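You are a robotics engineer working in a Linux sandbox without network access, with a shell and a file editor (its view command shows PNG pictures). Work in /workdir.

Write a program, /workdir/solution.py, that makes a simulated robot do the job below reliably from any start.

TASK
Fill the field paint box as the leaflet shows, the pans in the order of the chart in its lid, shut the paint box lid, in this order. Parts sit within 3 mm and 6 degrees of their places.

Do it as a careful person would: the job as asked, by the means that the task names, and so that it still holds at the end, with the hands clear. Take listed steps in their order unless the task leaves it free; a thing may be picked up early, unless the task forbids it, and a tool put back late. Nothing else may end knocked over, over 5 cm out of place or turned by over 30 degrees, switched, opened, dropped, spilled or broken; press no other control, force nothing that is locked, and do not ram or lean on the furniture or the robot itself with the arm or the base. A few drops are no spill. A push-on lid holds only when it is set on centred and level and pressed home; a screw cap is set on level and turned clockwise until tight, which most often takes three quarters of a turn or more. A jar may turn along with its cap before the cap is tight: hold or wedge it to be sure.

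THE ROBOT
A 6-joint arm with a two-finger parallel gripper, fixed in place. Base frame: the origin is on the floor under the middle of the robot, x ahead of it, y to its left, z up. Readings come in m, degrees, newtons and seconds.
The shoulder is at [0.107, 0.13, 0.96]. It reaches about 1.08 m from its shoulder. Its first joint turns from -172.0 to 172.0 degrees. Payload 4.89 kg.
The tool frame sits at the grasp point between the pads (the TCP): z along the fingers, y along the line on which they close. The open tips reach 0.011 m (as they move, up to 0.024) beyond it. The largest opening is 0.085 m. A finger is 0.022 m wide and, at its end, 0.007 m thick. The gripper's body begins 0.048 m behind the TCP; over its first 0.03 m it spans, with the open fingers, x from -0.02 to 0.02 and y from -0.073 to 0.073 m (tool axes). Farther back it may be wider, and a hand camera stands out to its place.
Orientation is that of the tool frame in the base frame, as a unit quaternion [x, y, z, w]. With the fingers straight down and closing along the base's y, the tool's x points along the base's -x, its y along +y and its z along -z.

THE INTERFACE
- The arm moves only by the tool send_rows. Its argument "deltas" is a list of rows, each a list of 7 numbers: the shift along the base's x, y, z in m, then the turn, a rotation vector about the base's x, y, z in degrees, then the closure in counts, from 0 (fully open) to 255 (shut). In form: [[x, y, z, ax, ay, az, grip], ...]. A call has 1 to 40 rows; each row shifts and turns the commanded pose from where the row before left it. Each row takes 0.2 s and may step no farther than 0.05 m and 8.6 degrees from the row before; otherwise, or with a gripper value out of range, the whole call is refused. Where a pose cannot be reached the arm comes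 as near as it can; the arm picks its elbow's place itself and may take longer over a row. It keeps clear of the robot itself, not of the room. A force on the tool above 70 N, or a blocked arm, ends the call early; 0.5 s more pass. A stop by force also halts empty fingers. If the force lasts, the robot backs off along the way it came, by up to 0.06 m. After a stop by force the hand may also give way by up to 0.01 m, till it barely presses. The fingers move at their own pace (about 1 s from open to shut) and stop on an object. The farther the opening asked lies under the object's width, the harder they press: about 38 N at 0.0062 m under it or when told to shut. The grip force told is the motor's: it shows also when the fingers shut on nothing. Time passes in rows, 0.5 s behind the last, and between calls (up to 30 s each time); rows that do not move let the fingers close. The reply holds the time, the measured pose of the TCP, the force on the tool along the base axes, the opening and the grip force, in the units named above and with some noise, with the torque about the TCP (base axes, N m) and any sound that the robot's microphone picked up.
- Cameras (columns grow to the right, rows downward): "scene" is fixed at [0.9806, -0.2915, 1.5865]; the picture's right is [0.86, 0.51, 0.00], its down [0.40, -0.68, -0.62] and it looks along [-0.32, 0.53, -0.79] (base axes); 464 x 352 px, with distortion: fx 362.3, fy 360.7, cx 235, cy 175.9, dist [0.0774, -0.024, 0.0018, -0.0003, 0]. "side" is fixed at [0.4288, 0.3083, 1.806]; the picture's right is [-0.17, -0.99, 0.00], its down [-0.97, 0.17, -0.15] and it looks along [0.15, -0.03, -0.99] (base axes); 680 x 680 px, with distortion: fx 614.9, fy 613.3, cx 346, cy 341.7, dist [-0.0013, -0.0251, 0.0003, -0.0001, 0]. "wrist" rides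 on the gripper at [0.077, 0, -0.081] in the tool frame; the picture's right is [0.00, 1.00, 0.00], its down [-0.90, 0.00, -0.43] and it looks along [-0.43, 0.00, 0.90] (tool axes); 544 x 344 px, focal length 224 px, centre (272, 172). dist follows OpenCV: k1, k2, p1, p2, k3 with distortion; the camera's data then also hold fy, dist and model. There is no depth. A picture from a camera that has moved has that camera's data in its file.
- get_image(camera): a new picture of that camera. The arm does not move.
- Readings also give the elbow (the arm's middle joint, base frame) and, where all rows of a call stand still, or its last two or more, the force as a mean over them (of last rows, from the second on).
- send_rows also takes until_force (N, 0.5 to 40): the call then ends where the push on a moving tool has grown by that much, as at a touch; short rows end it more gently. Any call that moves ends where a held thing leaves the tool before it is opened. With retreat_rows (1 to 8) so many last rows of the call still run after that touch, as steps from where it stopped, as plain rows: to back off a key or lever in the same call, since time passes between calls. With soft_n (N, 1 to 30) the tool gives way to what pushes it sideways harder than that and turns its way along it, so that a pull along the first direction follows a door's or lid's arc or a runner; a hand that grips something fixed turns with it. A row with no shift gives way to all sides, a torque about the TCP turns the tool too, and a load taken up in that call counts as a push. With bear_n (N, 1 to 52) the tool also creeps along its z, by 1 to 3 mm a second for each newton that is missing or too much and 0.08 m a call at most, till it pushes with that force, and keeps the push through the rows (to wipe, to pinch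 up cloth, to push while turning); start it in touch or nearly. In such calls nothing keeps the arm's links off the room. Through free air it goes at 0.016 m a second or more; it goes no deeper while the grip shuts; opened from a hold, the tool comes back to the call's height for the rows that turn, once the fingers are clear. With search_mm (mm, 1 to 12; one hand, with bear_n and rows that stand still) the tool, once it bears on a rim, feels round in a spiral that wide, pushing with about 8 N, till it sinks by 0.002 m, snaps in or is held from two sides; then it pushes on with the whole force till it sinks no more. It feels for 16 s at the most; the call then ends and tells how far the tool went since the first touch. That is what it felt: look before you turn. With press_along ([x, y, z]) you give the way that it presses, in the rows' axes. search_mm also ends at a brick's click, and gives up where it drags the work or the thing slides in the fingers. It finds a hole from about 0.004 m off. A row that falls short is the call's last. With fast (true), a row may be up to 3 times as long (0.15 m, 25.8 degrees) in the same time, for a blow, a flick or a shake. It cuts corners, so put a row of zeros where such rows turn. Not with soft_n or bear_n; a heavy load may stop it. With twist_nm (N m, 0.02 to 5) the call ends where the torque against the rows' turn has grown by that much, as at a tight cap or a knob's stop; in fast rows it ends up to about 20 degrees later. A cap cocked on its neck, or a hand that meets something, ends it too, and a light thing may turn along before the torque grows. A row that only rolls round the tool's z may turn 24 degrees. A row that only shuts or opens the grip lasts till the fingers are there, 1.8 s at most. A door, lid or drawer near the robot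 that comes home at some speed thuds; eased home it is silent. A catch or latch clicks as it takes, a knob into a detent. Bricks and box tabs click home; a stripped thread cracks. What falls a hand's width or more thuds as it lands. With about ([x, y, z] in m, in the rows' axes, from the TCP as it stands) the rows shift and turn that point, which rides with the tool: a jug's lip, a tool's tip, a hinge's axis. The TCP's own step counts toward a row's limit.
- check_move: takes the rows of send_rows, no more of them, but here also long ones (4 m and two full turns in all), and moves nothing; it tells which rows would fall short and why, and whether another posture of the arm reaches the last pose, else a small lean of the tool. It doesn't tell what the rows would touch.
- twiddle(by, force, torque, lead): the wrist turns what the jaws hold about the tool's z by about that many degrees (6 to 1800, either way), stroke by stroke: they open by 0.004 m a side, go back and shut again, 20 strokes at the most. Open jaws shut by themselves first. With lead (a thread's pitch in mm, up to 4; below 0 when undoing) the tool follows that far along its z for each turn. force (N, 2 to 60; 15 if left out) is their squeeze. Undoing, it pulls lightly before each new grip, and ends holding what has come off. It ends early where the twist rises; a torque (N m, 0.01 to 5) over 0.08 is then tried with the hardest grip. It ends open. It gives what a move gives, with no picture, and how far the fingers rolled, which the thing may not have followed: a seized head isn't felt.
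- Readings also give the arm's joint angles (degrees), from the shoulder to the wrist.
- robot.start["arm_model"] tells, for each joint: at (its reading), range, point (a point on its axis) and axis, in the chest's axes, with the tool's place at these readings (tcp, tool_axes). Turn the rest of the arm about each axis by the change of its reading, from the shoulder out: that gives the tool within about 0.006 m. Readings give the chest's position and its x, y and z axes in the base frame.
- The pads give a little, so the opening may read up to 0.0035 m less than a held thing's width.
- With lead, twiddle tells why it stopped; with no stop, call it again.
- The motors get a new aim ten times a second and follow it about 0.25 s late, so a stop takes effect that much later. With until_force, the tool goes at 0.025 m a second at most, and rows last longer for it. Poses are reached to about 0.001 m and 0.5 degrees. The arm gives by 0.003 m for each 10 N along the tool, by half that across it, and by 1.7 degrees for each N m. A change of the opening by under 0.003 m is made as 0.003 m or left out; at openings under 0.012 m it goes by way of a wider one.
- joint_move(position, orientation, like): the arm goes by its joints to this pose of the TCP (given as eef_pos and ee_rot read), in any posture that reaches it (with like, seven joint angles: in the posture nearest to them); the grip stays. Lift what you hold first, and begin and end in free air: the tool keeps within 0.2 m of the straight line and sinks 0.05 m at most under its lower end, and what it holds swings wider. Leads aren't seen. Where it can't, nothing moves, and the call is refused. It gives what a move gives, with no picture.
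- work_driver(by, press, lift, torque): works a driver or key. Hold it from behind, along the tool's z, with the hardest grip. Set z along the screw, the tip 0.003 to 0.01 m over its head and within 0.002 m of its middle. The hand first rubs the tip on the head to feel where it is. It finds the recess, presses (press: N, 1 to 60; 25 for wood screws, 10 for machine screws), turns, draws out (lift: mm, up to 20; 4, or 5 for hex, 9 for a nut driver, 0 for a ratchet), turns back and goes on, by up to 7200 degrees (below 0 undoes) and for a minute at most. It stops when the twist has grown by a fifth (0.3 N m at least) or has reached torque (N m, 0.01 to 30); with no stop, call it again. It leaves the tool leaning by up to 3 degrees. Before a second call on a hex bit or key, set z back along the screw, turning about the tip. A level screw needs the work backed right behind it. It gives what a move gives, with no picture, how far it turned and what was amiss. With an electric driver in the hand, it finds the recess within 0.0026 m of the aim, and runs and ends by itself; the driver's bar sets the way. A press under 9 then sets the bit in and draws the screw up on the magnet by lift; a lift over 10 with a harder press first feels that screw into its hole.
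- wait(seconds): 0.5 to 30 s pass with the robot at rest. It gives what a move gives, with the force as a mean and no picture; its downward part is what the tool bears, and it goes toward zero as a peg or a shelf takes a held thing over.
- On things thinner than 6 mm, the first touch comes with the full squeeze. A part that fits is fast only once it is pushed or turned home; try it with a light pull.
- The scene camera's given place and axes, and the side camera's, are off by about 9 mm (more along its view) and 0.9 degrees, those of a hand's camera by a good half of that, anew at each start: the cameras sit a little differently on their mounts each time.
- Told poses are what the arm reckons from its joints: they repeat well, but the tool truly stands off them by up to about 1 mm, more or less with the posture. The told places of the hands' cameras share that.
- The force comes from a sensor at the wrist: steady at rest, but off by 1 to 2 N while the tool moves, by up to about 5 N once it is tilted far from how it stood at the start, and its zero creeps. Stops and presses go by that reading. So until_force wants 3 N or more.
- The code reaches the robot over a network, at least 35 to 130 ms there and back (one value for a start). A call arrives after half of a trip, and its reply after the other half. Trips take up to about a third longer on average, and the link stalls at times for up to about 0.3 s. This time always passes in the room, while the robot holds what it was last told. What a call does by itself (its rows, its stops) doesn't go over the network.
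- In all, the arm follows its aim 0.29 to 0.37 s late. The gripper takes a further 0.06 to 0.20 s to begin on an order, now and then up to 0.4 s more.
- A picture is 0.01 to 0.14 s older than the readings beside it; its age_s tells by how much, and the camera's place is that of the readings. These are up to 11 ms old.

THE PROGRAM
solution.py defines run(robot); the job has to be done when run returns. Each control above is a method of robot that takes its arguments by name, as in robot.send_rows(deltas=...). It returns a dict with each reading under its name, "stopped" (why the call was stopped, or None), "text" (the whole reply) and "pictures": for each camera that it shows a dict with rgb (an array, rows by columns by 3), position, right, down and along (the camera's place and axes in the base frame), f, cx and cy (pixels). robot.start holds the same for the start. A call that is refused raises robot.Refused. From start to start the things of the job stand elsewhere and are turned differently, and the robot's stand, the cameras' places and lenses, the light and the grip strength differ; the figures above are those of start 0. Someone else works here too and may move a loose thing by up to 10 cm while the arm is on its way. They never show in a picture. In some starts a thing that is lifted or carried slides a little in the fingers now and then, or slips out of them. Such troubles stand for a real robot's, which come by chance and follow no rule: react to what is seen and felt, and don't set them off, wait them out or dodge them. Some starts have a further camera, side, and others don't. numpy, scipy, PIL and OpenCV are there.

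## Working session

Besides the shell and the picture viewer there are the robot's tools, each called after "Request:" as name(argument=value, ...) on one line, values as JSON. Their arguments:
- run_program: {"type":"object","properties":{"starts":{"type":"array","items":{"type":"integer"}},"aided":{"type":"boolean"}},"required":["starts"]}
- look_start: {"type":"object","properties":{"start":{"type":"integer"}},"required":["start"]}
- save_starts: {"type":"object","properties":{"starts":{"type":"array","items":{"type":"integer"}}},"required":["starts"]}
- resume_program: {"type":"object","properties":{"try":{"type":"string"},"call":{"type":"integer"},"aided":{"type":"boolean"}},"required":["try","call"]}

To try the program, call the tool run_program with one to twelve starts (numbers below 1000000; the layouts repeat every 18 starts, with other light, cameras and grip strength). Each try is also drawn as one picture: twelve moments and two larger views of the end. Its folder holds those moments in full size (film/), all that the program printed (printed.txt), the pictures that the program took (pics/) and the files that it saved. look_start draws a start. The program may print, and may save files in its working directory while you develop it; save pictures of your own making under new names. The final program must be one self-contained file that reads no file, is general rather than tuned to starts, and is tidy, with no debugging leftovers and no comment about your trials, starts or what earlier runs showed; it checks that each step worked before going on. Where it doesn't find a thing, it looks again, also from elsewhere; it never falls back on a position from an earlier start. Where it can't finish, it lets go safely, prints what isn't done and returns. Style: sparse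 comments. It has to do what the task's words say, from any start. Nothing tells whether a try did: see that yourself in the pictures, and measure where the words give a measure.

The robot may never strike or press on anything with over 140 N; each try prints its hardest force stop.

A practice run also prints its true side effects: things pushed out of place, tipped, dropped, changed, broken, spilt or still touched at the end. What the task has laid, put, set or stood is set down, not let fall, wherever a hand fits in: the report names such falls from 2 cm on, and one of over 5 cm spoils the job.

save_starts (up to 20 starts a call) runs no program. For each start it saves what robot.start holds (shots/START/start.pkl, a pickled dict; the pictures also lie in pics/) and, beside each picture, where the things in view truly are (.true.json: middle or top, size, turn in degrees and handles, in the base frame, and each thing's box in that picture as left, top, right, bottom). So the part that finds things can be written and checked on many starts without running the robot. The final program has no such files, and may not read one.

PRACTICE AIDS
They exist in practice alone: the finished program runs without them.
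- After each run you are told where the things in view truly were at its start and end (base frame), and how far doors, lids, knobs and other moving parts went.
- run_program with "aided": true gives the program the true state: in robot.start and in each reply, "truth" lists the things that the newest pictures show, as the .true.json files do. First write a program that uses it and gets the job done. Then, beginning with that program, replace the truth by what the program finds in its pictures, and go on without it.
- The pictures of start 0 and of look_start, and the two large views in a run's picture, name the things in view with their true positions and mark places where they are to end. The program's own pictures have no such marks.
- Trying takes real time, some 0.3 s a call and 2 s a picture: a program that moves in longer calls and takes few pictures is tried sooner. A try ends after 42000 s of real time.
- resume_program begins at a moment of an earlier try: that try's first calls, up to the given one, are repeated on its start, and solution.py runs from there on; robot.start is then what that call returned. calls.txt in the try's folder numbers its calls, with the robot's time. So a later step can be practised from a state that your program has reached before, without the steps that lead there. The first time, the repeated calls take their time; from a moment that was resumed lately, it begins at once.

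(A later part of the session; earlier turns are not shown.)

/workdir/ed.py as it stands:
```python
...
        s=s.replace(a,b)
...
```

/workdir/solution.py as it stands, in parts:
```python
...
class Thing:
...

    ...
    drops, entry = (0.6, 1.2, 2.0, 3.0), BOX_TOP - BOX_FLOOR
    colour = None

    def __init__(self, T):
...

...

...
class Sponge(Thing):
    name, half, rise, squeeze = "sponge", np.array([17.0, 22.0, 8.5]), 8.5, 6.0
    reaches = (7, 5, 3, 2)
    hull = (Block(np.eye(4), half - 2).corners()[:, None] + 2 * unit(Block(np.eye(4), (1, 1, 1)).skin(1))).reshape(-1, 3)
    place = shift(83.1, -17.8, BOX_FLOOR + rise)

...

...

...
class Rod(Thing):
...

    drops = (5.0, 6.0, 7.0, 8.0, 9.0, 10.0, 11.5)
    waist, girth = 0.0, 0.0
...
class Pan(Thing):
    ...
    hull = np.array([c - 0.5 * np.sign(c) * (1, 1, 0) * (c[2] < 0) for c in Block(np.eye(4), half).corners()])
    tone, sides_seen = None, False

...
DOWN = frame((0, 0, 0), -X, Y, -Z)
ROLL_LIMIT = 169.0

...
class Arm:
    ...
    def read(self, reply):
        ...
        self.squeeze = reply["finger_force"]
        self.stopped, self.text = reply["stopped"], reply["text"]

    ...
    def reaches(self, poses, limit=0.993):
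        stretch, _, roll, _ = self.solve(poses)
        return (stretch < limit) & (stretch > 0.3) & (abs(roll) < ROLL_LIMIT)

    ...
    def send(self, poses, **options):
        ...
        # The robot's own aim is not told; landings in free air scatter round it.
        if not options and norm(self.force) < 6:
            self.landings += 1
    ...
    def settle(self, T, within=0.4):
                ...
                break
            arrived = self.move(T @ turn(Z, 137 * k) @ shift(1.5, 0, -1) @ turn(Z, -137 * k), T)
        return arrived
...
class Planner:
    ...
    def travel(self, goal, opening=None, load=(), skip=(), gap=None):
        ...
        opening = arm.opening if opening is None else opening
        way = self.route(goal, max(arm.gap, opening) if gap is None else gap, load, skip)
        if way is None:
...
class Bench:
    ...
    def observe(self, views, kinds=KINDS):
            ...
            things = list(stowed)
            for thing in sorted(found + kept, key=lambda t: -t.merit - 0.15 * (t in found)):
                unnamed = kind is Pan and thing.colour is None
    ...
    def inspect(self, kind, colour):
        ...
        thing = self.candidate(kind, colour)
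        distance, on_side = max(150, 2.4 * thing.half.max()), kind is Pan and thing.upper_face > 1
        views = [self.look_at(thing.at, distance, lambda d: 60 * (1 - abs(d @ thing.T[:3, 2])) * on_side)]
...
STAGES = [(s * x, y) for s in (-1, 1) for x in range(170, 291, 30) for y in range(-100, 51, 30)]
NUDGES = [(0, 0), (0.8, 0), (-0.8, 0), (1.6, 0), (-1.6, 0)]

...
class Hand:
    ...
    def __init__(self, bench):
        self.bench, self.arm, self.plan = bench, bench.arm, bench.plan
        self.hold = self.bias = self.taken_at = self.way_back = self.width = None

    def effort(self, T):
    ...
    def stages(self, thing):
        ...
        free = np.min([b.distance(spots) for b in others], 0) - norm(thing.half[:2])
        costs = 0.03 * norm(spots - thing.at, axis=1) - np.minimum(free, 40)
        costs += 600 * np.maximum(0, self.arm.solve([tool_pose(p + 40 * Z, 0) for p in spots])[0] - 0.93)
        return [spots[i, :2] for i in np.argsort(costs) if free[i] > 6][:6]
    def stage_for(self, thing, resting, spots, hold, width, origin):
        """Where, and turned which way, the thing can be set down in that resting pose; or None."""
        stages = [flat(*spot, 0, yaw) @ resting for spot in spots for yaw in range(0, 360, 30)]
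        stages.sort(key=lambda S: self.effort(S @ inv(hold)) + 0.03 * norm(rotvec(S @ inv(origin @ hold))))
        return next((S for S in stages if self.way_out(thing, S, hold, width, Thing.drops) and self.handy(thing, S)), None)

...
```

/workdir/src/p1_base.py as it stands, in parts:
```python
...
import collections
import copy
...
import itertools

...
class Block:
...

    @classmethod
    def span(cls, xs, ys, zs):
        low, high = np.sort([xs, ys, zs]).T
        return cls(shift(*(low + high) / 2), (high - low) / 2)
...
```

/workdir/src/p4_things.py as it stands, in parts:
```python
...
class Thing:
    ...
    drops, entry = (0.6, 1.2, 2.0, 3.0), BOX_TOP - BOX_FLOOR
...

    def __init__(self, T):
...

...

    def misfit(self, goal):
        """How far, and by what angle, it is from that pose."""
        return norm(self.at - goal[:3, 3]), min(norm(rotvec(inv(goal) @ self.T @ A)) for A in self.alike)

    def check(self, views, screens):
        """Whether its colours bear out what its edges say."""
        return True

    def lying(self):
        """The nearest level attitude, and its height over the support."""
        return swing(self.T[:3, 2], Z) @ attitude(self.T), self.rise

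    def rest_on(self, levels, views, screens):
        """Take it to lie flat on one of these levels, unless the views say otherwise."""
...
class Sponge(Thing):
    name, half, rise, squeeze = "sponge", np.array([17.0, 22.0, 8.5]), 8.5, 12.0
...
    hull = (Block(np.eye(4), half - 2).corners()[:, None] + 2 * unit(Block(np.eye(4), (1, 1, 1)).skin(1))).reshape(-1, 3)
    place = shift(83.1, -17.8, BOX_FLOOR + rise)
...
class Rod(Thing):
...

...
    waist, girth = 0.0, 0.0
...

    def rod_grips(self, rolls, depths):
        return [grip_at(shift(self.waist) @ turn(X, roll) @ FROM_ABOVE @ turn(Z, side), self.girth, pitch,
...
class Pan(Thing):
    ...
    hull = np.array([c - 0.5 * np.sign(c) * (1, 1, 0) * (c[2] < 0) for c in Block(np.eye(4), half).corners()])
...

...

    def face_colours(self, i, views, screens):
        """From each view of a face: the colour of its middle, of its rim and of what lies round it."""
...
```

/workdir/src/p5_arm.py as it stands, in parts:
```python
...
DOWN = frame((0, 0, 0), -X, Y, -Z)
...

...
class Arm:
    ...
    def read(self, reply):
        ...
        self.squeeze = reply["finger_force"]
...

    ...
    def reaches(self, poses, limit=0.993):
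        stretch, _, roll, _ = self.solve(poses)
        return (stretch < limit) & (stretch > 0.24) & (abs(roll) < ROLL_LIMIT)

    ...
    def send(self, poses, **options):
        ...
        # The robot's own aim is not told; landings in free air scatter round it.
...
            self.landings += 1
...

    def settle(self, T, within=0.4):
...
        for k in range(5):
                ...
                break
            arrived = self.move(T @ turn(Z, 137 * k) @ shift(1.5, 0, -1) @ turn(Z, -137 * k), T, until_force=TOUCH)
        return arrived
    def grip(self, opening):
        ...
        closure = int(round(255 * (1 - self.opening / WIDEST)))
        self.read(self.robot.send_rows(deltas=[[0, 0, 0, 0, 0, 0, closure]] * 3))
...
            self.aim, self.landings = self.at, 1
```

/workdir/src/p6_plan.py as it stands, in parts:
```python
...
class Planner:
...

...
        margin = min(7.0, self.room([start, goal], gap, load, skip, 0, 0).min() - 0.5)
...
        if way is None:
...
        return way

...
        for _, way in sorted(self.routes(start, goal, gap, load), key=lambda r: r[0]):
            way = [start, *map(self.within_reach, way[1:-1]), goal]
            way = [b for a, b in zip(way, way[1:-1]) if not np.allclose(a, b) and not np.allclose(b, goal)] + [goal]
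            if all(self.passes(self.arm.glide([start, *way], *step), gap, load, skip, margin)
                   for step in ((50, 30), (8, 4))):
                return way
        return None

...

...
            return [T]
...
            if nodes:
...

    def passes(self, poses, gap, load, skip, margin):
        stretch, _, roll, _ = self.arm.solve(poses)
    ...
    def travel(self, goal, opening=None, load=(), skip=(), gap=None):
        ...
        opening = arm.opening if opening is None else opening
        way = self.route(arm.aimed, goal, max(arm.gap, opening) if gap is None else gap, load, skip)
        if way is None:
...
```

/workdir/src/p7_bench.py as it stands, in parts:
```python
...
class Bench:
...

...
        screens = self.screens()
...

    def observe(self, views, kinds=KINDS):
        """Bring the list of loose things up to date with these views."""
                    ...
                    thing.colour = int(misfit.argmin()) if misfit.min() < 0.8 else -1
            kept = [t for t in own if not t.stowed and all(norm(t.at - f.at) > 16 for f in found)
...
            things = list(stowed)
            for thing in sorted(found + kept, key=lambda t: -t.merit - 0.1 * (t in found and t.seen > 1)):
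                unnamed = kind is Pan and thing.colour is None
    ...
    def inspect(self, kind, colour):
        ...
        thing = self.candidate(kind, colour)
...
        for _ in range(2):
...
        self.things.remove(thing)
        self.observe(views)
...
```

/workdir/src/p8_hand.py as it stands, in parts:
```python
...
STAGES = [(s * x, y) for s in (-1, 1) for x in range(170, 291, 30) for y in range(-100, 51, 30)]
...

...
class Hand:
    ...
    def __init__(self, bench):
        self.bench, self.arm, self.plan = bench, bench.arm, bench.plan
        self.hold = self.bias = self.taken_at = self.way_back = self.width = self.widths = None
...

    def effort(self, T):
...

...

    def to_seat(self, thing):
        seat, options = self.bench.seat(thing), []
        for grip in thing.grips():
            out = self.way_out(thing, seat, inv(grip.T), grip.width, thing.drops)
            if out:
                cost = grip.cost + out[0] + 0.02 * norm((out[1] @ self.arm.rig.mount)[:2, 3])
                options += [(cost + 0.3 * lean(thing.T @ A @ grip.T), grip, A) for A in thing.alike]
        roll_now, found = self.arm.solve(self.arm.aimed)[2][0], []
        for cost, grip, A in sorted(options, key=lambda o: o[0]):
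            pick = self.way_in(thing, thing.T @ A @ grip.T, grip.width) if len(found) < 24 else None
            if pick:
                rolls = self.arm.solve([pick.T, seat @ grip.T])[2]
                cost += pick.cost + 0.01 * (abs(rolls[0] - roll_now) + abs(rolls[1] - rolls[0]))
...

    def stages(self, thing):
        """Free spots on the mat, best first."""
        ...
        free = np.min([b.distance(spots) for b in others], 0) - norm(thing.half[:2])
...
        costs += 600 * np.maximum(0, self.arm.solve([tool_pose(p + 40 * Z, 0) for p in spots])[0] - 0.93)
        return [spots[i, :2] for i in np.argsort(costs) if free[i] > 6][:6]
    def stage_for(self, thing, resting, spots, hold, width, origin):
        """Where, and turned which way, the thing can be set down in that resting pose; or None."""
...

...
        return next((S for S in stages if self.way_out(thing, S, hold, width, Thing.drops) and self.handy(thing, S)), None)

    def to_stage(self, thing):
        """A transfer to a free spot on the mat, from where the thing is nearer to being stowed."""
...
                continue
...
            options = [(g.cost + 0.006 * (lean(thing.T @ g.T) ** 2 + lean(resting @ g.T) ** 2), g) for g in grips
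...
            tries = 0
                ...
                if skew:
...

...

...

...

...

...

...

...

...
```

View /workdir/v/a.png

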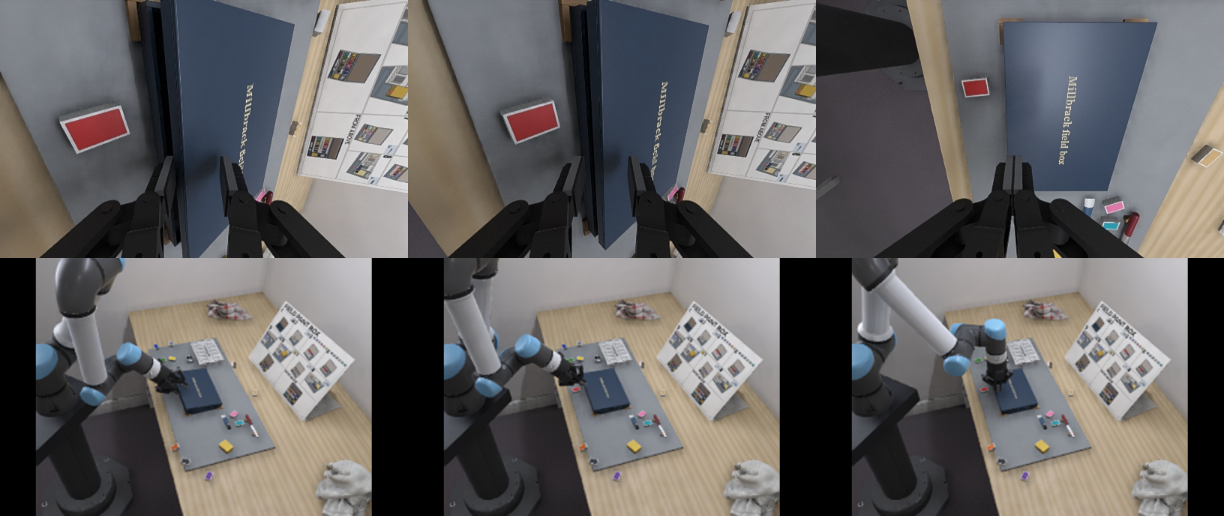

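```bash
cd /workdir && python - <<'E'
def sub(path,*pairs):
    s=open(path).read()
    for a,b in zip(pairs[::2],pairs[1::2]):
        assert a in s,(path,a)
        s=s.replace(a,b)
    open(path,'w').write(s)
def cut(path,a,b,new):
    s=open(path).read(); i=s.index(a); j=s.index(b,i) if b else len(s)
    open(path,'w').write(s[:i]+new+s[j:])
import inspect
open('ed.py','w').write('''def sub(path,*pairs):
    path='/workdir/src/'+path; s=open(path).read()
    for a,b in zip(pairs[::2],pairs[1::2]):
        assert a in s,(path,a)
        s=s.replace(a,b)
    open(path,'w').write(s)
def cut(path,a,b,new):
    path='/workdir/src/'+path; s=open(path).read(); i=s.index(a); j=s.index(b,i) if b else len(s)
    open(path,'w').write(s[:i]+new+s[j:])
''')
E
python - <<'E'
import sys; sys.path.insert(0,'/workdir')
from ed import *
sub('p1_base.py','import copy\n','import copy\nimport heapq\n')
# arm
sub('p5_arm.py','self.stopped, self.text = reply["stopped"], reply["text"]','self.stopped, self.heard = reply["stopped"], str(reply.get("heard", ""))',
 '(stretch > 0.3)','(stretch > 0.24)',
 'if not options and norm(self.force) < 6:','if norm(self.force) < 4.5:',
 '''    def settle(self, T, within=0.4):
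        """Land on T more closely than a single move does."""
        arrived = self.move(T, stride=10)''','''    def settle(self, T, within=0.4):
        """Land on T more closely than a single move does, stopping at a touch."""
        arrived = self.move(T, stride=4, until_force=TOUCH)''',
 'turn(Z, -137 * k), T)','turn(Z, -137 * k), T, until_force=TOUCH)',
 'ROLL_LIMIT = 169.0','ROLL_LIMIT, TOUCH = 169.0, 6.0',
 '''closure]] * 3))
''','''closure]] * 3))
        if self.stopped:
            self.aim, self.landings = self.at, 1
''')
# planner
cut('p6_plan.py','    def route(self','    def passes(','''    def route(self, start, goal, gap, load=(), skip=()):
        """Waypoints from start to goal, or None."""
        margin = min(7.0, self.room([start, goal], gap, load, skip, 0, 0).min() - 0.5)
        hand = gap, load, skip, margin
        way = self.plain_route(start, goal, *hand)
        if way is None:
            out, into = self.escape(start, *hand), self.escape(goal, *hand)
            if out and into and len(out + into) > 2:
                way = self.plain_route(out[-1], into[-1], *hand)
                return way and out[1:] + way + into[-2::-1]
        return way

    def plain_route(self, start, goal, gap, load, skip, margin):
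        for _, way in sorted(self.routes(start, goal, gap, load), key=lambda r: r[0]):
            way = [start, *map(self.within_reach, way[1:-1]), goal]
            way = [b for a, b in zip(way, way[1:-1]) if not np.allclose(a, b) and not np.allclose(b, goal)] + [goal]
            if all(self.passes(self.arm.glide([start, *way], *step), gap, load, skip, margin)
                   for step in ((50, 30), (8, 4))):
                return way
        return None

    def escape(self, T, gap, load, skip, margin):
        """Waypoints from T, behind the lid or far out, to the open part of the mat; or None."""
        def remoteness(P):
            aside, behind = SIDE - abs(P[0, 3]), P[1, 3] - BOX_Y
            return max(0, aside) + 0.4 * max(0, min(behind, 200 - 4 * max(0, aside)) if aside > 50 else behind)

        if T[1, 3] < BOX_Y:
            return [T]
        tip, steps = T @ shift(z=tip_reach(gap)), np.vstack([np.eye(6, dtype=int), -np.eye(6, dtype=int)])
        queue, ways = [(0.0, (0,) * 6)], {(0,) * 6: [T]}
        while queue and len(ways) < 9000:
            node = heapq.heappop(queue)[1]
            way = ways[node]
            if way[-1][1, 3] < BOX_Y:
                return self.straightened(way, gap, load, skip, margin)
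            nodes = [n for n in map(tuple, node + steps) if n not in ways and 0 <= n[2] < 4]
            if nodes:
                poses = np.array([shift(*tip[:3, 3]) @ twist(np.multiply(n, (8, 8, 6, 4, 4, 5))) @ attitude(tip)
                                  @ shift(z=-tip_reach(gap)) for n in nodes])
                rooms = np.where(self.arm.reaches(poses, 0.996), self.room(poses, gap, load, skip, 0, 0), -9)
                for n, P, room in zip(nodes, poses, rooms):
                    ways[n] = way + [P]
                    if room > margin + 0.3:
                        heapq.heappush(queue, (remoteness(P) - 2 * min(room, 10) + 0.3 * len(way), n))
        return None

    def straightened(self, way, gap, load, skip, margin):
        kept = [0]
        while kept[-1] < len(way) - 1:
            i = kept[-1]
            room = min(7.0, self.room(way[i:], gap, load, skip, 0, 0).min())
            kept.append(next((j for j in range(len(way) - 1, i + 1, -1) if self.passes(
                self.arm.glide([way[i], way[j]], 6, 3), gap, load, skip, max(margin, room - 0.5))), i + 1))
        return [way[i] for i in kept]

''')
sub('p6_plan.py','way = self.route(goal, max(','way = self.route(arm.aimed, goal, max(',
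'''            aside, behind = SIDE - abs(P[0, 3]), P[1, 3] - BOX_Y
            return max(0, aside) + 0.4 * max(0, min(behind, 200 - 4 * max(0, aside)) if aside > 50 else behind)
''','''            aside = max(0, BOX_X + 90 - abs(P[0, 3]))
            return aside + 0.5 * (P[1, 3] if aside < 30 else max(P[1, 3], 260))
''')
# things
sub('p4_things.py','''    def misfit(self, goal):
        """How far''','''    def view_cost(self, direction, earlier):
        """How little a view from that direction adds to those from the earlier ones."""
        return sum(3 * max(0, 35 - between(direction, e)) for e in earlier)

    def misfit(self, goal):
        """How far''',
'''    def rod_grips(self''','''    def view_cost(self, direction, earlier):
        return super().view_cost(direction, earlier) + 80 * abs(direction @ self.T[:3, 0])

    def rod_grips(self''',
'''    def face_colours(self''','''    def view_cost(self, direction, earlier):
        cost = super().view_cost(direction, earlier)
        return cost + 60 * (1 - abs(direction @ self.T[:3, 2])) * (self.upper_face > 1)

    def face_colours(self''',
'np.array([17.0, 22.0, 8.5]), 8.5, 6.0','np.array([17.0, 22.0, 8.5]), 8.5, 12.0',
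'''    drops = (5.0, 6.0, 7.0, 8.0, 9.0, 10.0, 11.5)''','''    drops, entry = (5.0, 6.0, 7.0, 8.0, 9.0, 10.0, 11.0, 12.0), 15.0''',
'''    @classmethod
    def guesses(cls, view, top, levels):
        for at, yaw in blobs((top["red"] < 85)''','''    def check(self, views, screens):
        view = min(views, key=lambda v: norm(v.eye - self.eye))
        tail, body, cap = (np.median(view.colours(apply(self.T, [(x + d, 0, 0) for d in (-3, 0, 3)])), 0)
                           for x in (-28, 0, 28))
        return body[2] > 1.3 * body[0] and tail.min() > 2 * max(body.min(), cap.min())

    @classmethod
    def guesses(cls, view, top, levels):
        for at, yaw in blobs((top["red"] < 85)''')
# bench
cut('p7_bench.py','            kept = [t for t in own','            things = list(stowed)','''            kept = [t for t in own if not t.stowed and all(norm(t.at - f.at) > 16 for f in found)
                    and not self.gone(t, views)]
''')
sub('p7_bench.py','key=lambda t: -t.merit - 0.15 * (t in found)):','key=lambda t: -t.merit - 0.1 * (t in found and t.seen > 1)):',
'''    def observe(self''','''    def gone(self, thing, views):
        """Whether views that take in its place fail to show it."""
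        screens = self.screens()
        views = [v for v in views if norm(v.eye - thing.at) < 330
                 and v.sees(thing.at + 1.1 * thing.half.max() * RING, screens).all()]
        return bool(views) and copy.copy(thing).refine(views, screens).fit < thing.sure - 0.2

    def observe(self''')
cut('p7_bench.py','        distance, on_side =','        self.things.remove(thing)','''        distance, views = max(150, 2.4 * thing.half.max()), []
        for _ in range(2):
            earlier = [unit(v.eye - thing.at) for v in views]
            views += filter(None, [self.look_at(thing.at, distance, lambda d: thing.view_cost(d, earlier))])
''')
# hand
cut('p8_hand.py','    def to_seat(self','    def stages(','''    def has_routes(self, thing, grip, pick, goal):
        above, load = shift(*pick.rise * pick.up) @ pick.T, moved(thing.solids, inv(grip.T))
        over = self.plan.hover(shift(z=HOVER + thing.drops[-1]) @ goal @ grip.T, 21, grip.width, load)
        return (self.plan.route(above, over, grip.width, load, [thing]) is not None
                and self.plan.route(self.arm.aimed, above, pick.opening) is not None)

    def to_seat(self, thing):
        seat, options = self.bench.seat(thing), []
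        for grip in thing.grips():
            out = self.way_out(thing, seat, inv(grip.T), grip.width, thing.drops)
            if out:
                cost = grip.cost + out[0] + 0.02 * norm((out[1] @ self.arm.rig.mount)[:2, 3])
                options += [(cost + 0.3 * lean(thing.T @ A @ grip.T), grip, A) for A in thing.alike]
        roll_now, found = self.arm.solve(self.arm.aimed)[2][0], []
        for cost, grip, A in sorted(options, key=lambda o: o[0]):
            pick = self.way_in(thing, thing.T @ A @ grip.T, grip.width) if len(found) < 24 else None
            if pick:
                rolls = self.arm.solve([pick.T, seat @ grip.T])[2]
                cost += pick.cost + 0.01 * (abs(rolls[0] - roll_now) + abs(rolls[1] - rolls[0]))
                found.append((cost, grip, pick))
        return next((Transfer(grip, pick, None) for _, grip, pick in sorted(found, key=lambda f: f[0])[:5]
                     if self.has_routes(thing, grip, pick, seat)), None)

''')
cut('p8_hand.py','    def to_stage(self','    def handy(','''    def to_stage(self, thing):
        """A transfer to a free spot on the mat, from where the thing is nearer to being stowed."""
        spots, loose, upwards = self.stages(thing), thing.loose_grips(), thing.lying()[0][2, :3]
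        for resting, skew in itertools.product(thing.restings(), SKEWS):
            if skew and (between(resting[2, :3], upwards) > 1 or not thing.skews):
                continue
            grips = [Grip(turn(upwards, skew) @ g.T, g.width, g.cost) for g in loose]
            options = [(g.cost + 0.006 * (lean(thing.T @ g.T) ** 2 + lean(resting @ g.T) ** 2), g) for g in grips
                       if max(lean(thing.T @ g.T), lean(resting @ g.T)) < STEEPEST]
            tries = 0
            for _, grip in sorted(options, key=lambda o: o[0]):
                if skew:
                    grip = grip._replace(width=2 * thing.half @ abs(grip.T[:3, 1]))
                hand = moved(finger_blocks(grip.width) + HAND_BODY, resting @ grip.T)
                pick = tries < 4 and lowest(hand) > -1 and self.way_in(thing, thing.T @ grip.T, grip.width)
                if pick:
                    tries += 1
                    stage = self.stage_for(thing, resting, spots, inv(grip.T), grip.width, pick.T)
                    if stage is not None and self.has_routes(thing, grip, pick, stage):
                        return Transfer(grip, pick, stage)
        return None

''')
cut('p8_hand.py','    def take(self','    def release_pose(','''    def take(self, thing, transfer, views):
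        """Check that the thing is still there, grip it and lift it."""
        arm, pick, screens = self.arm, transfer.pick, self.bench.screens()
        if not self.plan.travel(shift(*pick.rise * pick.up) @ pick.T, pick.opening):
            raise Trouble("there is no way to it")
        view, again = arm.look(), copy.copy(thing)
        if not thing.level:
            again.refine([view, *views], screens, (2, 2, 2, 2, 2, 2))
        again.refine([view], screens, SLIDING)
        log("pregrasp", again.fit, again.at - thing.at, rotvec(again.T @ inv(thing.T)))
        if again.fit < thing.sure - 0.2 or norm(again.at - thing.at) > 6:
            raise Trouble("it is not where it was")
        spin = rotvec(again.T @ inv(thing.T))[2]
        T, thing.T = shift(*again.at) @ turn(Z, spin) @ shift(*-thing.at) @ pick.T, again.T
        self.way_back = shift(*pick.rise * pick.up) @ T
        if not (arm.settle(shift(*15 * pick.up) @ T, 0.7) and arm.move(T, stride=3, until_force=TOUCH)):
            raise Trouble("the fingers met something")
        self.close_on(thing, transfer.grip.width)
        if not self.holding():
            arm.grip(pick.opening)
            raise Trouble("the grip did not hold")
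        thing.held, thing.stowed = True, False
        self.learn_hold(thing)
        self.taken_at = thing.T
        if not arm.move(self.way_back, stride=8):
            raise Trouble("it could not be lifted")
        self.way_back = None

    def close_on(self, thing, width):
        """Shut the fingers; a thing that is taken askew may turn square to them."""
        arm = self.arm
        across = thing.T[:3, :3].T @ arm.pose[:3, 1]
        square = np.eye(3)[abs(across).argmax()] * np.sign(across)
        least = min(width, 2 * thing.half @ abs(square)) if thing.skews else width
        arm.grip(least - thing.squeeze)
        log("gripped", arm.gap, arm.squeeze, arm.force, width, least)
        self.width, self.widths = width, (max(arm.opening - 1.5, 0.5 * least), width + 3)
        if thing.skews and arm.gap < least + 1.5:
            self.width, thing.T = least, thing.T @ swing(square, across)

    def holding(self):
        return self.arm.squeeze > 1.5 and self.widths[0] < self.arm.gap < self.widths[1]

    def fit_held(self, thing, view, hold, slack):
        """The thing's place in the fingers according to the view, or None."""
        tool, other = self.arm.pose, copy.copy(thing)
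        other.T = tool @ hold
        other.refine([view], moved(finger_blocks(self.arm.gap), tool), slack, (6, 3, 2, 2), flat(0, 0, 0, bearing(tool[:3, 1])))
        log("held", other.fit, (inv(tool) @ other.T - hold)[:3, 3], rotvec(inv(tool) @ other.T @ inv(hold)), self.arm.gap, self.arm.squeeze)
        return inv(tool) @ other.T if other.fit > thing.sure - 0.2 else None

    def learn_hold(self, thing):
        """Before the thing is lifted, see how it looks in the fingers; slides are judged against that."""
        view, hold = self.arm.look(), inv(self.arm.pose) @ thing.T
        self.hold = shift(y=-hold[1, 3]) @ hold
        shoved = self.fit_held(thing, view, self.hold, (0.3, 3, 0.05, 0.02, 0.02, 1))
        if shoved is not None and norm((shoved - self.hold)[:3, 3]) > 1.5:
            self.hold = shoved
        seen = self.fit_held(thing, view, self.hold, IN_FINGERS)
        self.bias = np.eye(4) if seen is None else inv(seen) @ self.hold
        thing.T = self.arm.pose @ self.hold

    def see_held(self, thing):
        """A view in which the thing's place in the fingers is checked."""
        view = self.arm.look()
        if not self.holding():
            raise Trouble("it slipped out")
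        before = self.hold @ inv(self.bias)
        seen = self.fit_held(thing, view, before, IN_FINGERS)
        if seen is not None:
            sight = unit((before - self.arm.rig.mount)[:3, 3])
            if norm(np.cross((seen - before)[:3, 3], sight)) > 0.5 or norm(rotvec(seen @ inv(before))) > 3:
                self.hold = seen @ self.bias
                log("SLID")
        thing.T = self.arm.pose @ self.hold
        return view

''')
cut('p8_hand.py','    def put(self',None,'''    def put(self, thing, grip, stage):
        """Carry the held thing to the stage, or else to its seat, lower it and let go."""
        arm, load = self.arm, moved(thing.solids, self.hold)
        T, goal = self.release_pose(thing, grip, stage)
        above = self.plan.hover(shift(z=HOVER) @ T, 21, self.width, load)
        if not self.plan.travel(above, load=load, gap=self.width):
            raise Trouble("there is no way to carry it")
        for nudge in NUDGES if stage is None else NUDGES[:1]:
            view = self.see_held(thing)
            if stage is None:
                self.bench.track(view)
            T, goal = self.release_pose(thing, grip, stage)
            T, entry = shift(*nudge) @ T, thing.entry - ((T @ self.hold)[2, 3] - goal[2, 3])
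            self.way_back = shift(z=HOVER) @ T
            if self.lower(T, entry) < (np.clip(entry - 1.5, 1.2, 2.2) if stage is None else 5.5):
                break
            arm.move(self.way_back, above, stride=8)
        else:
            self.blocked.append(goal[:2, 3])
            raise Trouble("it does not go down")
        arm.grip(max(arm.gap, self.width) + RELEASE + 0.6)
        thing.held, thing.T, self.way_back = False, goal, None
        arm.move(shift(z=30) @ T, stride=8)

    def lower(self, T, entry):
        """Go down to T, which lies entry below where the thing may catch. Gives how far above it was held up."""
        arm = self.arm
        touched = not arm.settle(shift(z=max(entry, 0) + 2.5) @ T)
        if not touched:
            arm.move(arm.aimed, rest=4)
            free = arm.force
            touched = not arm.move(T, stride=1.2, rest=5, until_force=TOUCH) or arm.force[2] > free[2] + 2
            log("down", touched, arm.force - free, (arm.pose - T)[:3, 3], entry)
        short = arm.pose[2, 3] - T[2, 3]
        if touched:
            arm.move(shift(z=short + 0.4) @ T)
        if not self.holding():
            raise Trouble("it slipped out")
        return short * touched

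    def recover(self, thing):
        """After a failed step: get clear, and set down what is still held."""
        arm = self.arm
        for _ in range(4):
            back, self.way_back = self.way_back, None
            arm.move(arm.aimed if back is None else back, stride=8)
            if not (thing.held and self.holding()):
                break
            try:
                self.see_held(thing)
                resting = shift(z=thing.lying()[1]) @ thing.lying()[0]
                stage = self.stage_for(thing, resting, self.stages(thing), self.hold, self.width, arm.pose)
                self.put(thing, Grip(inv(self.hold), self.width, 0), self.taken_at if stage is None else stage)
            except Trouble as trouble:
                log("TROUBLE in recover", trouble)
        if thing.held and self.holding():
            self.let_go(thing)
        if thing.held:
            thing.held, thing.T = False, arm.pose @ self.hold
            thing.T[2, 3] = max(self.bench.levels(thing.at)) + thing.rise
            self.bench.last_seen[type(thing), thing.colour] = thing.at
            arm.move(self.plan.hover(arm.aimed, 45, arm.gap), stride=8, until_force=TOUCH)

    def let_go(self, thing):
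        """Lower the thing onto whatever is below, and open."""
        arm = self.arm
        arm.move(shift(z=-MAT_THICK - lowest(moved(thing.solids, arm.pose @ self.hold))) @ arm.aimed,
                 stride=2, until_force=TOUCH)
        arm.grip(max(arm.gap, self.width) + RELEASE + 0.6)
''')
sub('p8_hand.py','NUDGES = [(0, 0), (0.8, 0), (-0.8, 0), (1.6, 0), (-1.6, 0)]','''NUDGES = [(0, 0), (-0.8, 0), (0.8, 0), (0, -0.8), (0, 0.8), (-1.6, 0), (1.6, 0)]
SKEWS = (0, 15, -15, 30, -30)
SLIDING, IN_FINGERS = (3, 3, 0.05, 0.02, 0.02, 4), (0.3, 2, 2, 4, 1, 1)''',
'self.way_back = self.width = None\n','self.way_back = self.width = self.widths = None\n        self.blocked = []\n',
'''        costs = 0.03 * norm(spots - thing.at, axis=1) - np.minimum(free, 40)
''','''        costs = 0.03 * norm(spots - thing.at, axis=1) - np.minimum(free, 45)
        costs += sum(60 * (norm(spots[:, :2] - spot, axis=1) < 45) for spot in self.blocked)
''',
'''        stages = [flat(*spot, 0, yaw) @ resting for spot in spots for yaw in range(0, 360, 30)]
        stages.sort(key=lambda S: self.effort(S @ inv(hold)) + 0.03 * norm(rotvec(S @ inv(origin @ hold))))
''','''        def cost(S):
            return self.effort(S @ inv(hold)) + 0.03 * norm(rotvec(S @ inv(origin @ hold)))

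        stages = (S for spot in spots for S in sorted((flat(*spot, 0, a) @ resting for a in range(0, 360, 30)), key=cost))
''')
sub('p4_things.py','    colour = None\n','    colour, skews = None, False\n','    tone, sides_seen = None, False','    tone, sides_seen, skews = None, False, True',
 '    reaches = (7, 5, 3, 2)\n','    reaches, skews = (7, 5, 3, 2), True\n')
E
cat > src/p9_job.py <<'E'


# ---------------------------------------------------------------- the job

STEPS = [(Holder, None), *[(Pan, k) for k in range(len(CELLS))], (Cup, None), (Sponge, None), (Brush, None), (Tube, None)]
NEAR_ENOUGH, STRAIGHT_ENOUGH = 2.4, 5.0
FORK, LAST_ANGLE, HARDEST_PRESS = 34.0, 5.7, 48.0


class Job:
    def __init__(self, robot):
        self.arm = Arm(robot)
        self.bench = Bench(self.arm)
        self.hand = Hand(self.bench)

    def sits_well(self, thing):
        distance, angle = thing.misfit(self.bench.seat(thing))
        return thing.fit > thing.sure - 0.2 and distance < NEAR_ENOUGH and angle < STRAIGHT_ENOUGH

    def verify(self, thing):
        arm, bench = self.arm, self.bench
        arm.grip(min(arm.gap + 20, 55))
        view, thing.stowed = arm.look(), True
        bench.track(view)
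        thing.refine([view], bench.screens(), (3, 3, 0.1, 1, 1, 4))
        log("verify", thing.fit, thing.at - bench.seat(thing)[:3, 3], thing.misfit(bench.seat(thing)))
        thing.stowed = self.sits_well(thing)

    def advance(self, thing, views):
        """One transfer that brings the thing to its seat, or nearer to that."""
        hand, named = self.hand, type(thing) is not Pan or thing.colour is not None
        thing.stowed = named and self.sits_well(thing)
        if thing.stowed:
            return
        transfer = (named and hand.to_seat(thing)) or hand.to_stage(thing)
        if transfer is None:
            raise Trouble("it cannot be gripped")
        log("plan", lean(transfer.pick.T), transfer.grip.width, transfer.pick.opening, transfer.stage is not None and transfer.stage[:3, 3])
        hand.take(thing, transfer, views)
        hand.put(thing, transfer.grip, transfer.stage)
        if transfer.stage is None:
            self.verify(thing)

    def stow(self, kind, colour):
        for _ in range(10):
            thing = None
            try:
                thing, views = self.bench.inspect(kind, colour)
                log("==", kind.name, colour, thing and (thing.colour, thing.at, thing.fit, thing.seen, thing.level, between(thing.T[:3, 2], Z)))
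                if thing and thing.colour in (colour, None):
                    self.advance(thing, views)
                    if thing.stowed:
                        return True
            except Trouble as trouble:
                log("TROUBLE", trouble)
                if thing:
                    self.hand.recover(thing)
        return False

    def fork_pose(self, angle, yaw):
        """The open fingers astride the lid's free edge."""
        edge_middle = apply(self.bench.box @ lid_pose(angle), (0, 19 - 2 * BOX_Y, LID_DEPTH / 2))
        return (shift(*edge_middle) @ attitude(self.bench.box) @ turn(X, np.clip(80 - angle, 0, 40))
                @ tool_pose((0, 0, 0), yaw) @ shift(z=-tip_reach(FORK)))

    def lower_lid(self):
        """Push the lid over its dead point, and let it down on the front finger."""
        arm, bench = self.arm, self.bench
        ways = [[self.fork_pose(a, yaw) for a in np.linspace(bench.lid_angle, LAST_ANGLE, 40)] for yaw in (0, 180)]
        way = min(ways, key=lambda w: abs(arm.solve(w)[2]).max())
        if not (bench.plan.travel(shift(z=40) @ way[0], FORK) and arm.move(way[0], stride=5, until_force=TOUCH)):
            raise Trouble("the lid's edge was not reached")
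        if not arm.send(way, until_force=10):
            raise Trouble("the lid met something")
        arm.move(shift(y=-16) @ way[-1], stride=2)
        arm.move(shift(y=-26, z=45) @ way[-1])
        bench.lid_angle = 0.0

    def press_lid(self):
        """Press on the lid's front until its catch clicks."""
        arm = self.arm
        arm.grip(0)
        yaw = 0 if arm.pose[0, 0] < 0 else 180
        top = self.bench.box @ tool_pose((0, 12 - BOX_Y, BOX_TOP + LID_DEPTH + tip_reach(0)), yaw)
        arm.move(shift(z=30) @ top)
        arm.move(shift(z=7) @ top, stride=4, rest=4, until_force=TOUCH)
        free, clicked, depth = arm.force[2], False, arm.aimed[2, 3] - top[2, 3]
        while not clicked and arm.force[2] - free < HARDEST_PRESS and depth > -16:
            depth -= 1.5
            arm.move(shift(z=depth) @ top, rest=4)
            clicked = "click" in arm.heard
            log("press", depth, arm.pose[2, 3] - top[2, 3], arm.force[2] - free, arm.heard)
        height = arm.pose[2, 3] - top[2, 3]
        arm.move(shift(z=120) @ top)
        if not clicked and abs(height) > 1.5:
            raise Trouble("the lid does not click shut")


def run(robot):
    job = Job(robot)
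    job.bench.take_stock()
    log("stock", [(t.name[-4:], t.colour) for t in job.bench.things], job.bench.leaflet.T[:3, 3])
    missing = [(kind.name, colour) for kind, colour in STEPS if not job.stow(kind, colour)]
    if missing:
        print("Not done:", missing)
        return
    job.lower_lid()
    job.press_lid()
E
cat > t_hard.py <<'E'
from dev import *
for i in map(int,sys.argv[1:]):
    arm,b=truth_bench(i); h=Hand(b); arm.at=arm.aim=arm.rig.work@tool_pose((-200,-40,120),90)
    hold=b.get(Holder); hold.T=b.seat(hold); hold.stowed=True
    for t in b.things:
        if t is hold or t.at[1]<130 or type(t) is Brush: continue
        t0=time.time(); tr=h.to_seat(t) or h.to_stage(t)
        if tr is None: print(i,t.name,t.at.round(),'NONE',round(time.time()-t0,1))
        elif time.time()-t0>3 or tr.grip.width not in (20,30,14,34,44): print(i,t.name,t.at.round(),'lean',round(lean(tr.pick.T)),'w',round(tr.grip.width,1),round(tr.pick.opening-tr.grip.width),tr.stage is not None and round(between(tr.stage[:3,2],Z)),round(time.time()-t0,1))
E
(timeout 550 python t_hard.py 1 3 5 6 11 > /tmp/a.txt 2>&1 &  timeout 550 python t_hard.py 12 14 16 17 2 > /tmp/b.txt 2>&1; wait); cat /tmp/a.txt /tmp/b.txt
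```

```text
1 paint pan [ 14. 207.   3.] NONE 3.7
1 paint pan [ 66. 234.  -5.] lean 15 w 27.1 16 0 10.3
3 paint tube [257. 212.  -4.] NONE 0.2
5 paint pan [ 31. 159.   6.] lean 30 w 36.0 16 0 9.5
6 paint pan [ -2. 159.   6.] NONE 4.7
6 paint pan [ 67. 164.   6.] lean 45 w 30.0 16 0 7.5
11 paint pan [-25. 171.   6.] lean 45 w 27.1 16 0 3.4
14 paint pan [ 96. 181.   6.] lean 30 w 30.0 16 0 7.8
17 paint pan [105. 193.   6.] lean 45 w 27.1 10 0 1.8
17 paint pan [-10. 196.   6.] NONE 3.7
```

```bash
cd /workdir && cat build.sh && wc -l src/* && ls
```

```text
#!/bin/bash
# build.sh            -> final solution.py
# build.sh dev [main] -> with recorder (and another run())
cd /workdir; cat src/p*.py > solution.py
if [ "$1" = dev ]; then shift; for m in "$@"; do cat devsrc/$m.py >> solution.py; done; cat devsrc/rec.py >> solution.py; fi
python -c "import ast;ast.parse(open('solution.py').read())"; wc -l solution.py
  191 src/p1_base.py
  148 src/p2_parts.py
  170 src/p3_vision.py
  189 src/p4_find.py
  379 src/p4_things.py
  154 src/p5_arm.py
  145 src/p6_plan.py
  231 src/p7_bench.py
  286 src/p8_hand.py
  108 src/p9_job.py
 2001 total
ba.py
build.sh
cal0.py
cal1.py
dev.py
devsrc
ed.py
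geo.py
he0.npy
lib0.py
pics
runs
sheet.py
shots
sim.py
solution.py
src
start0
t1.py
t_col.py
t_find.py
t_fit.py
t_ground.py
t_hard.py
t_plan.py
tomo.py
tr.py
v
```

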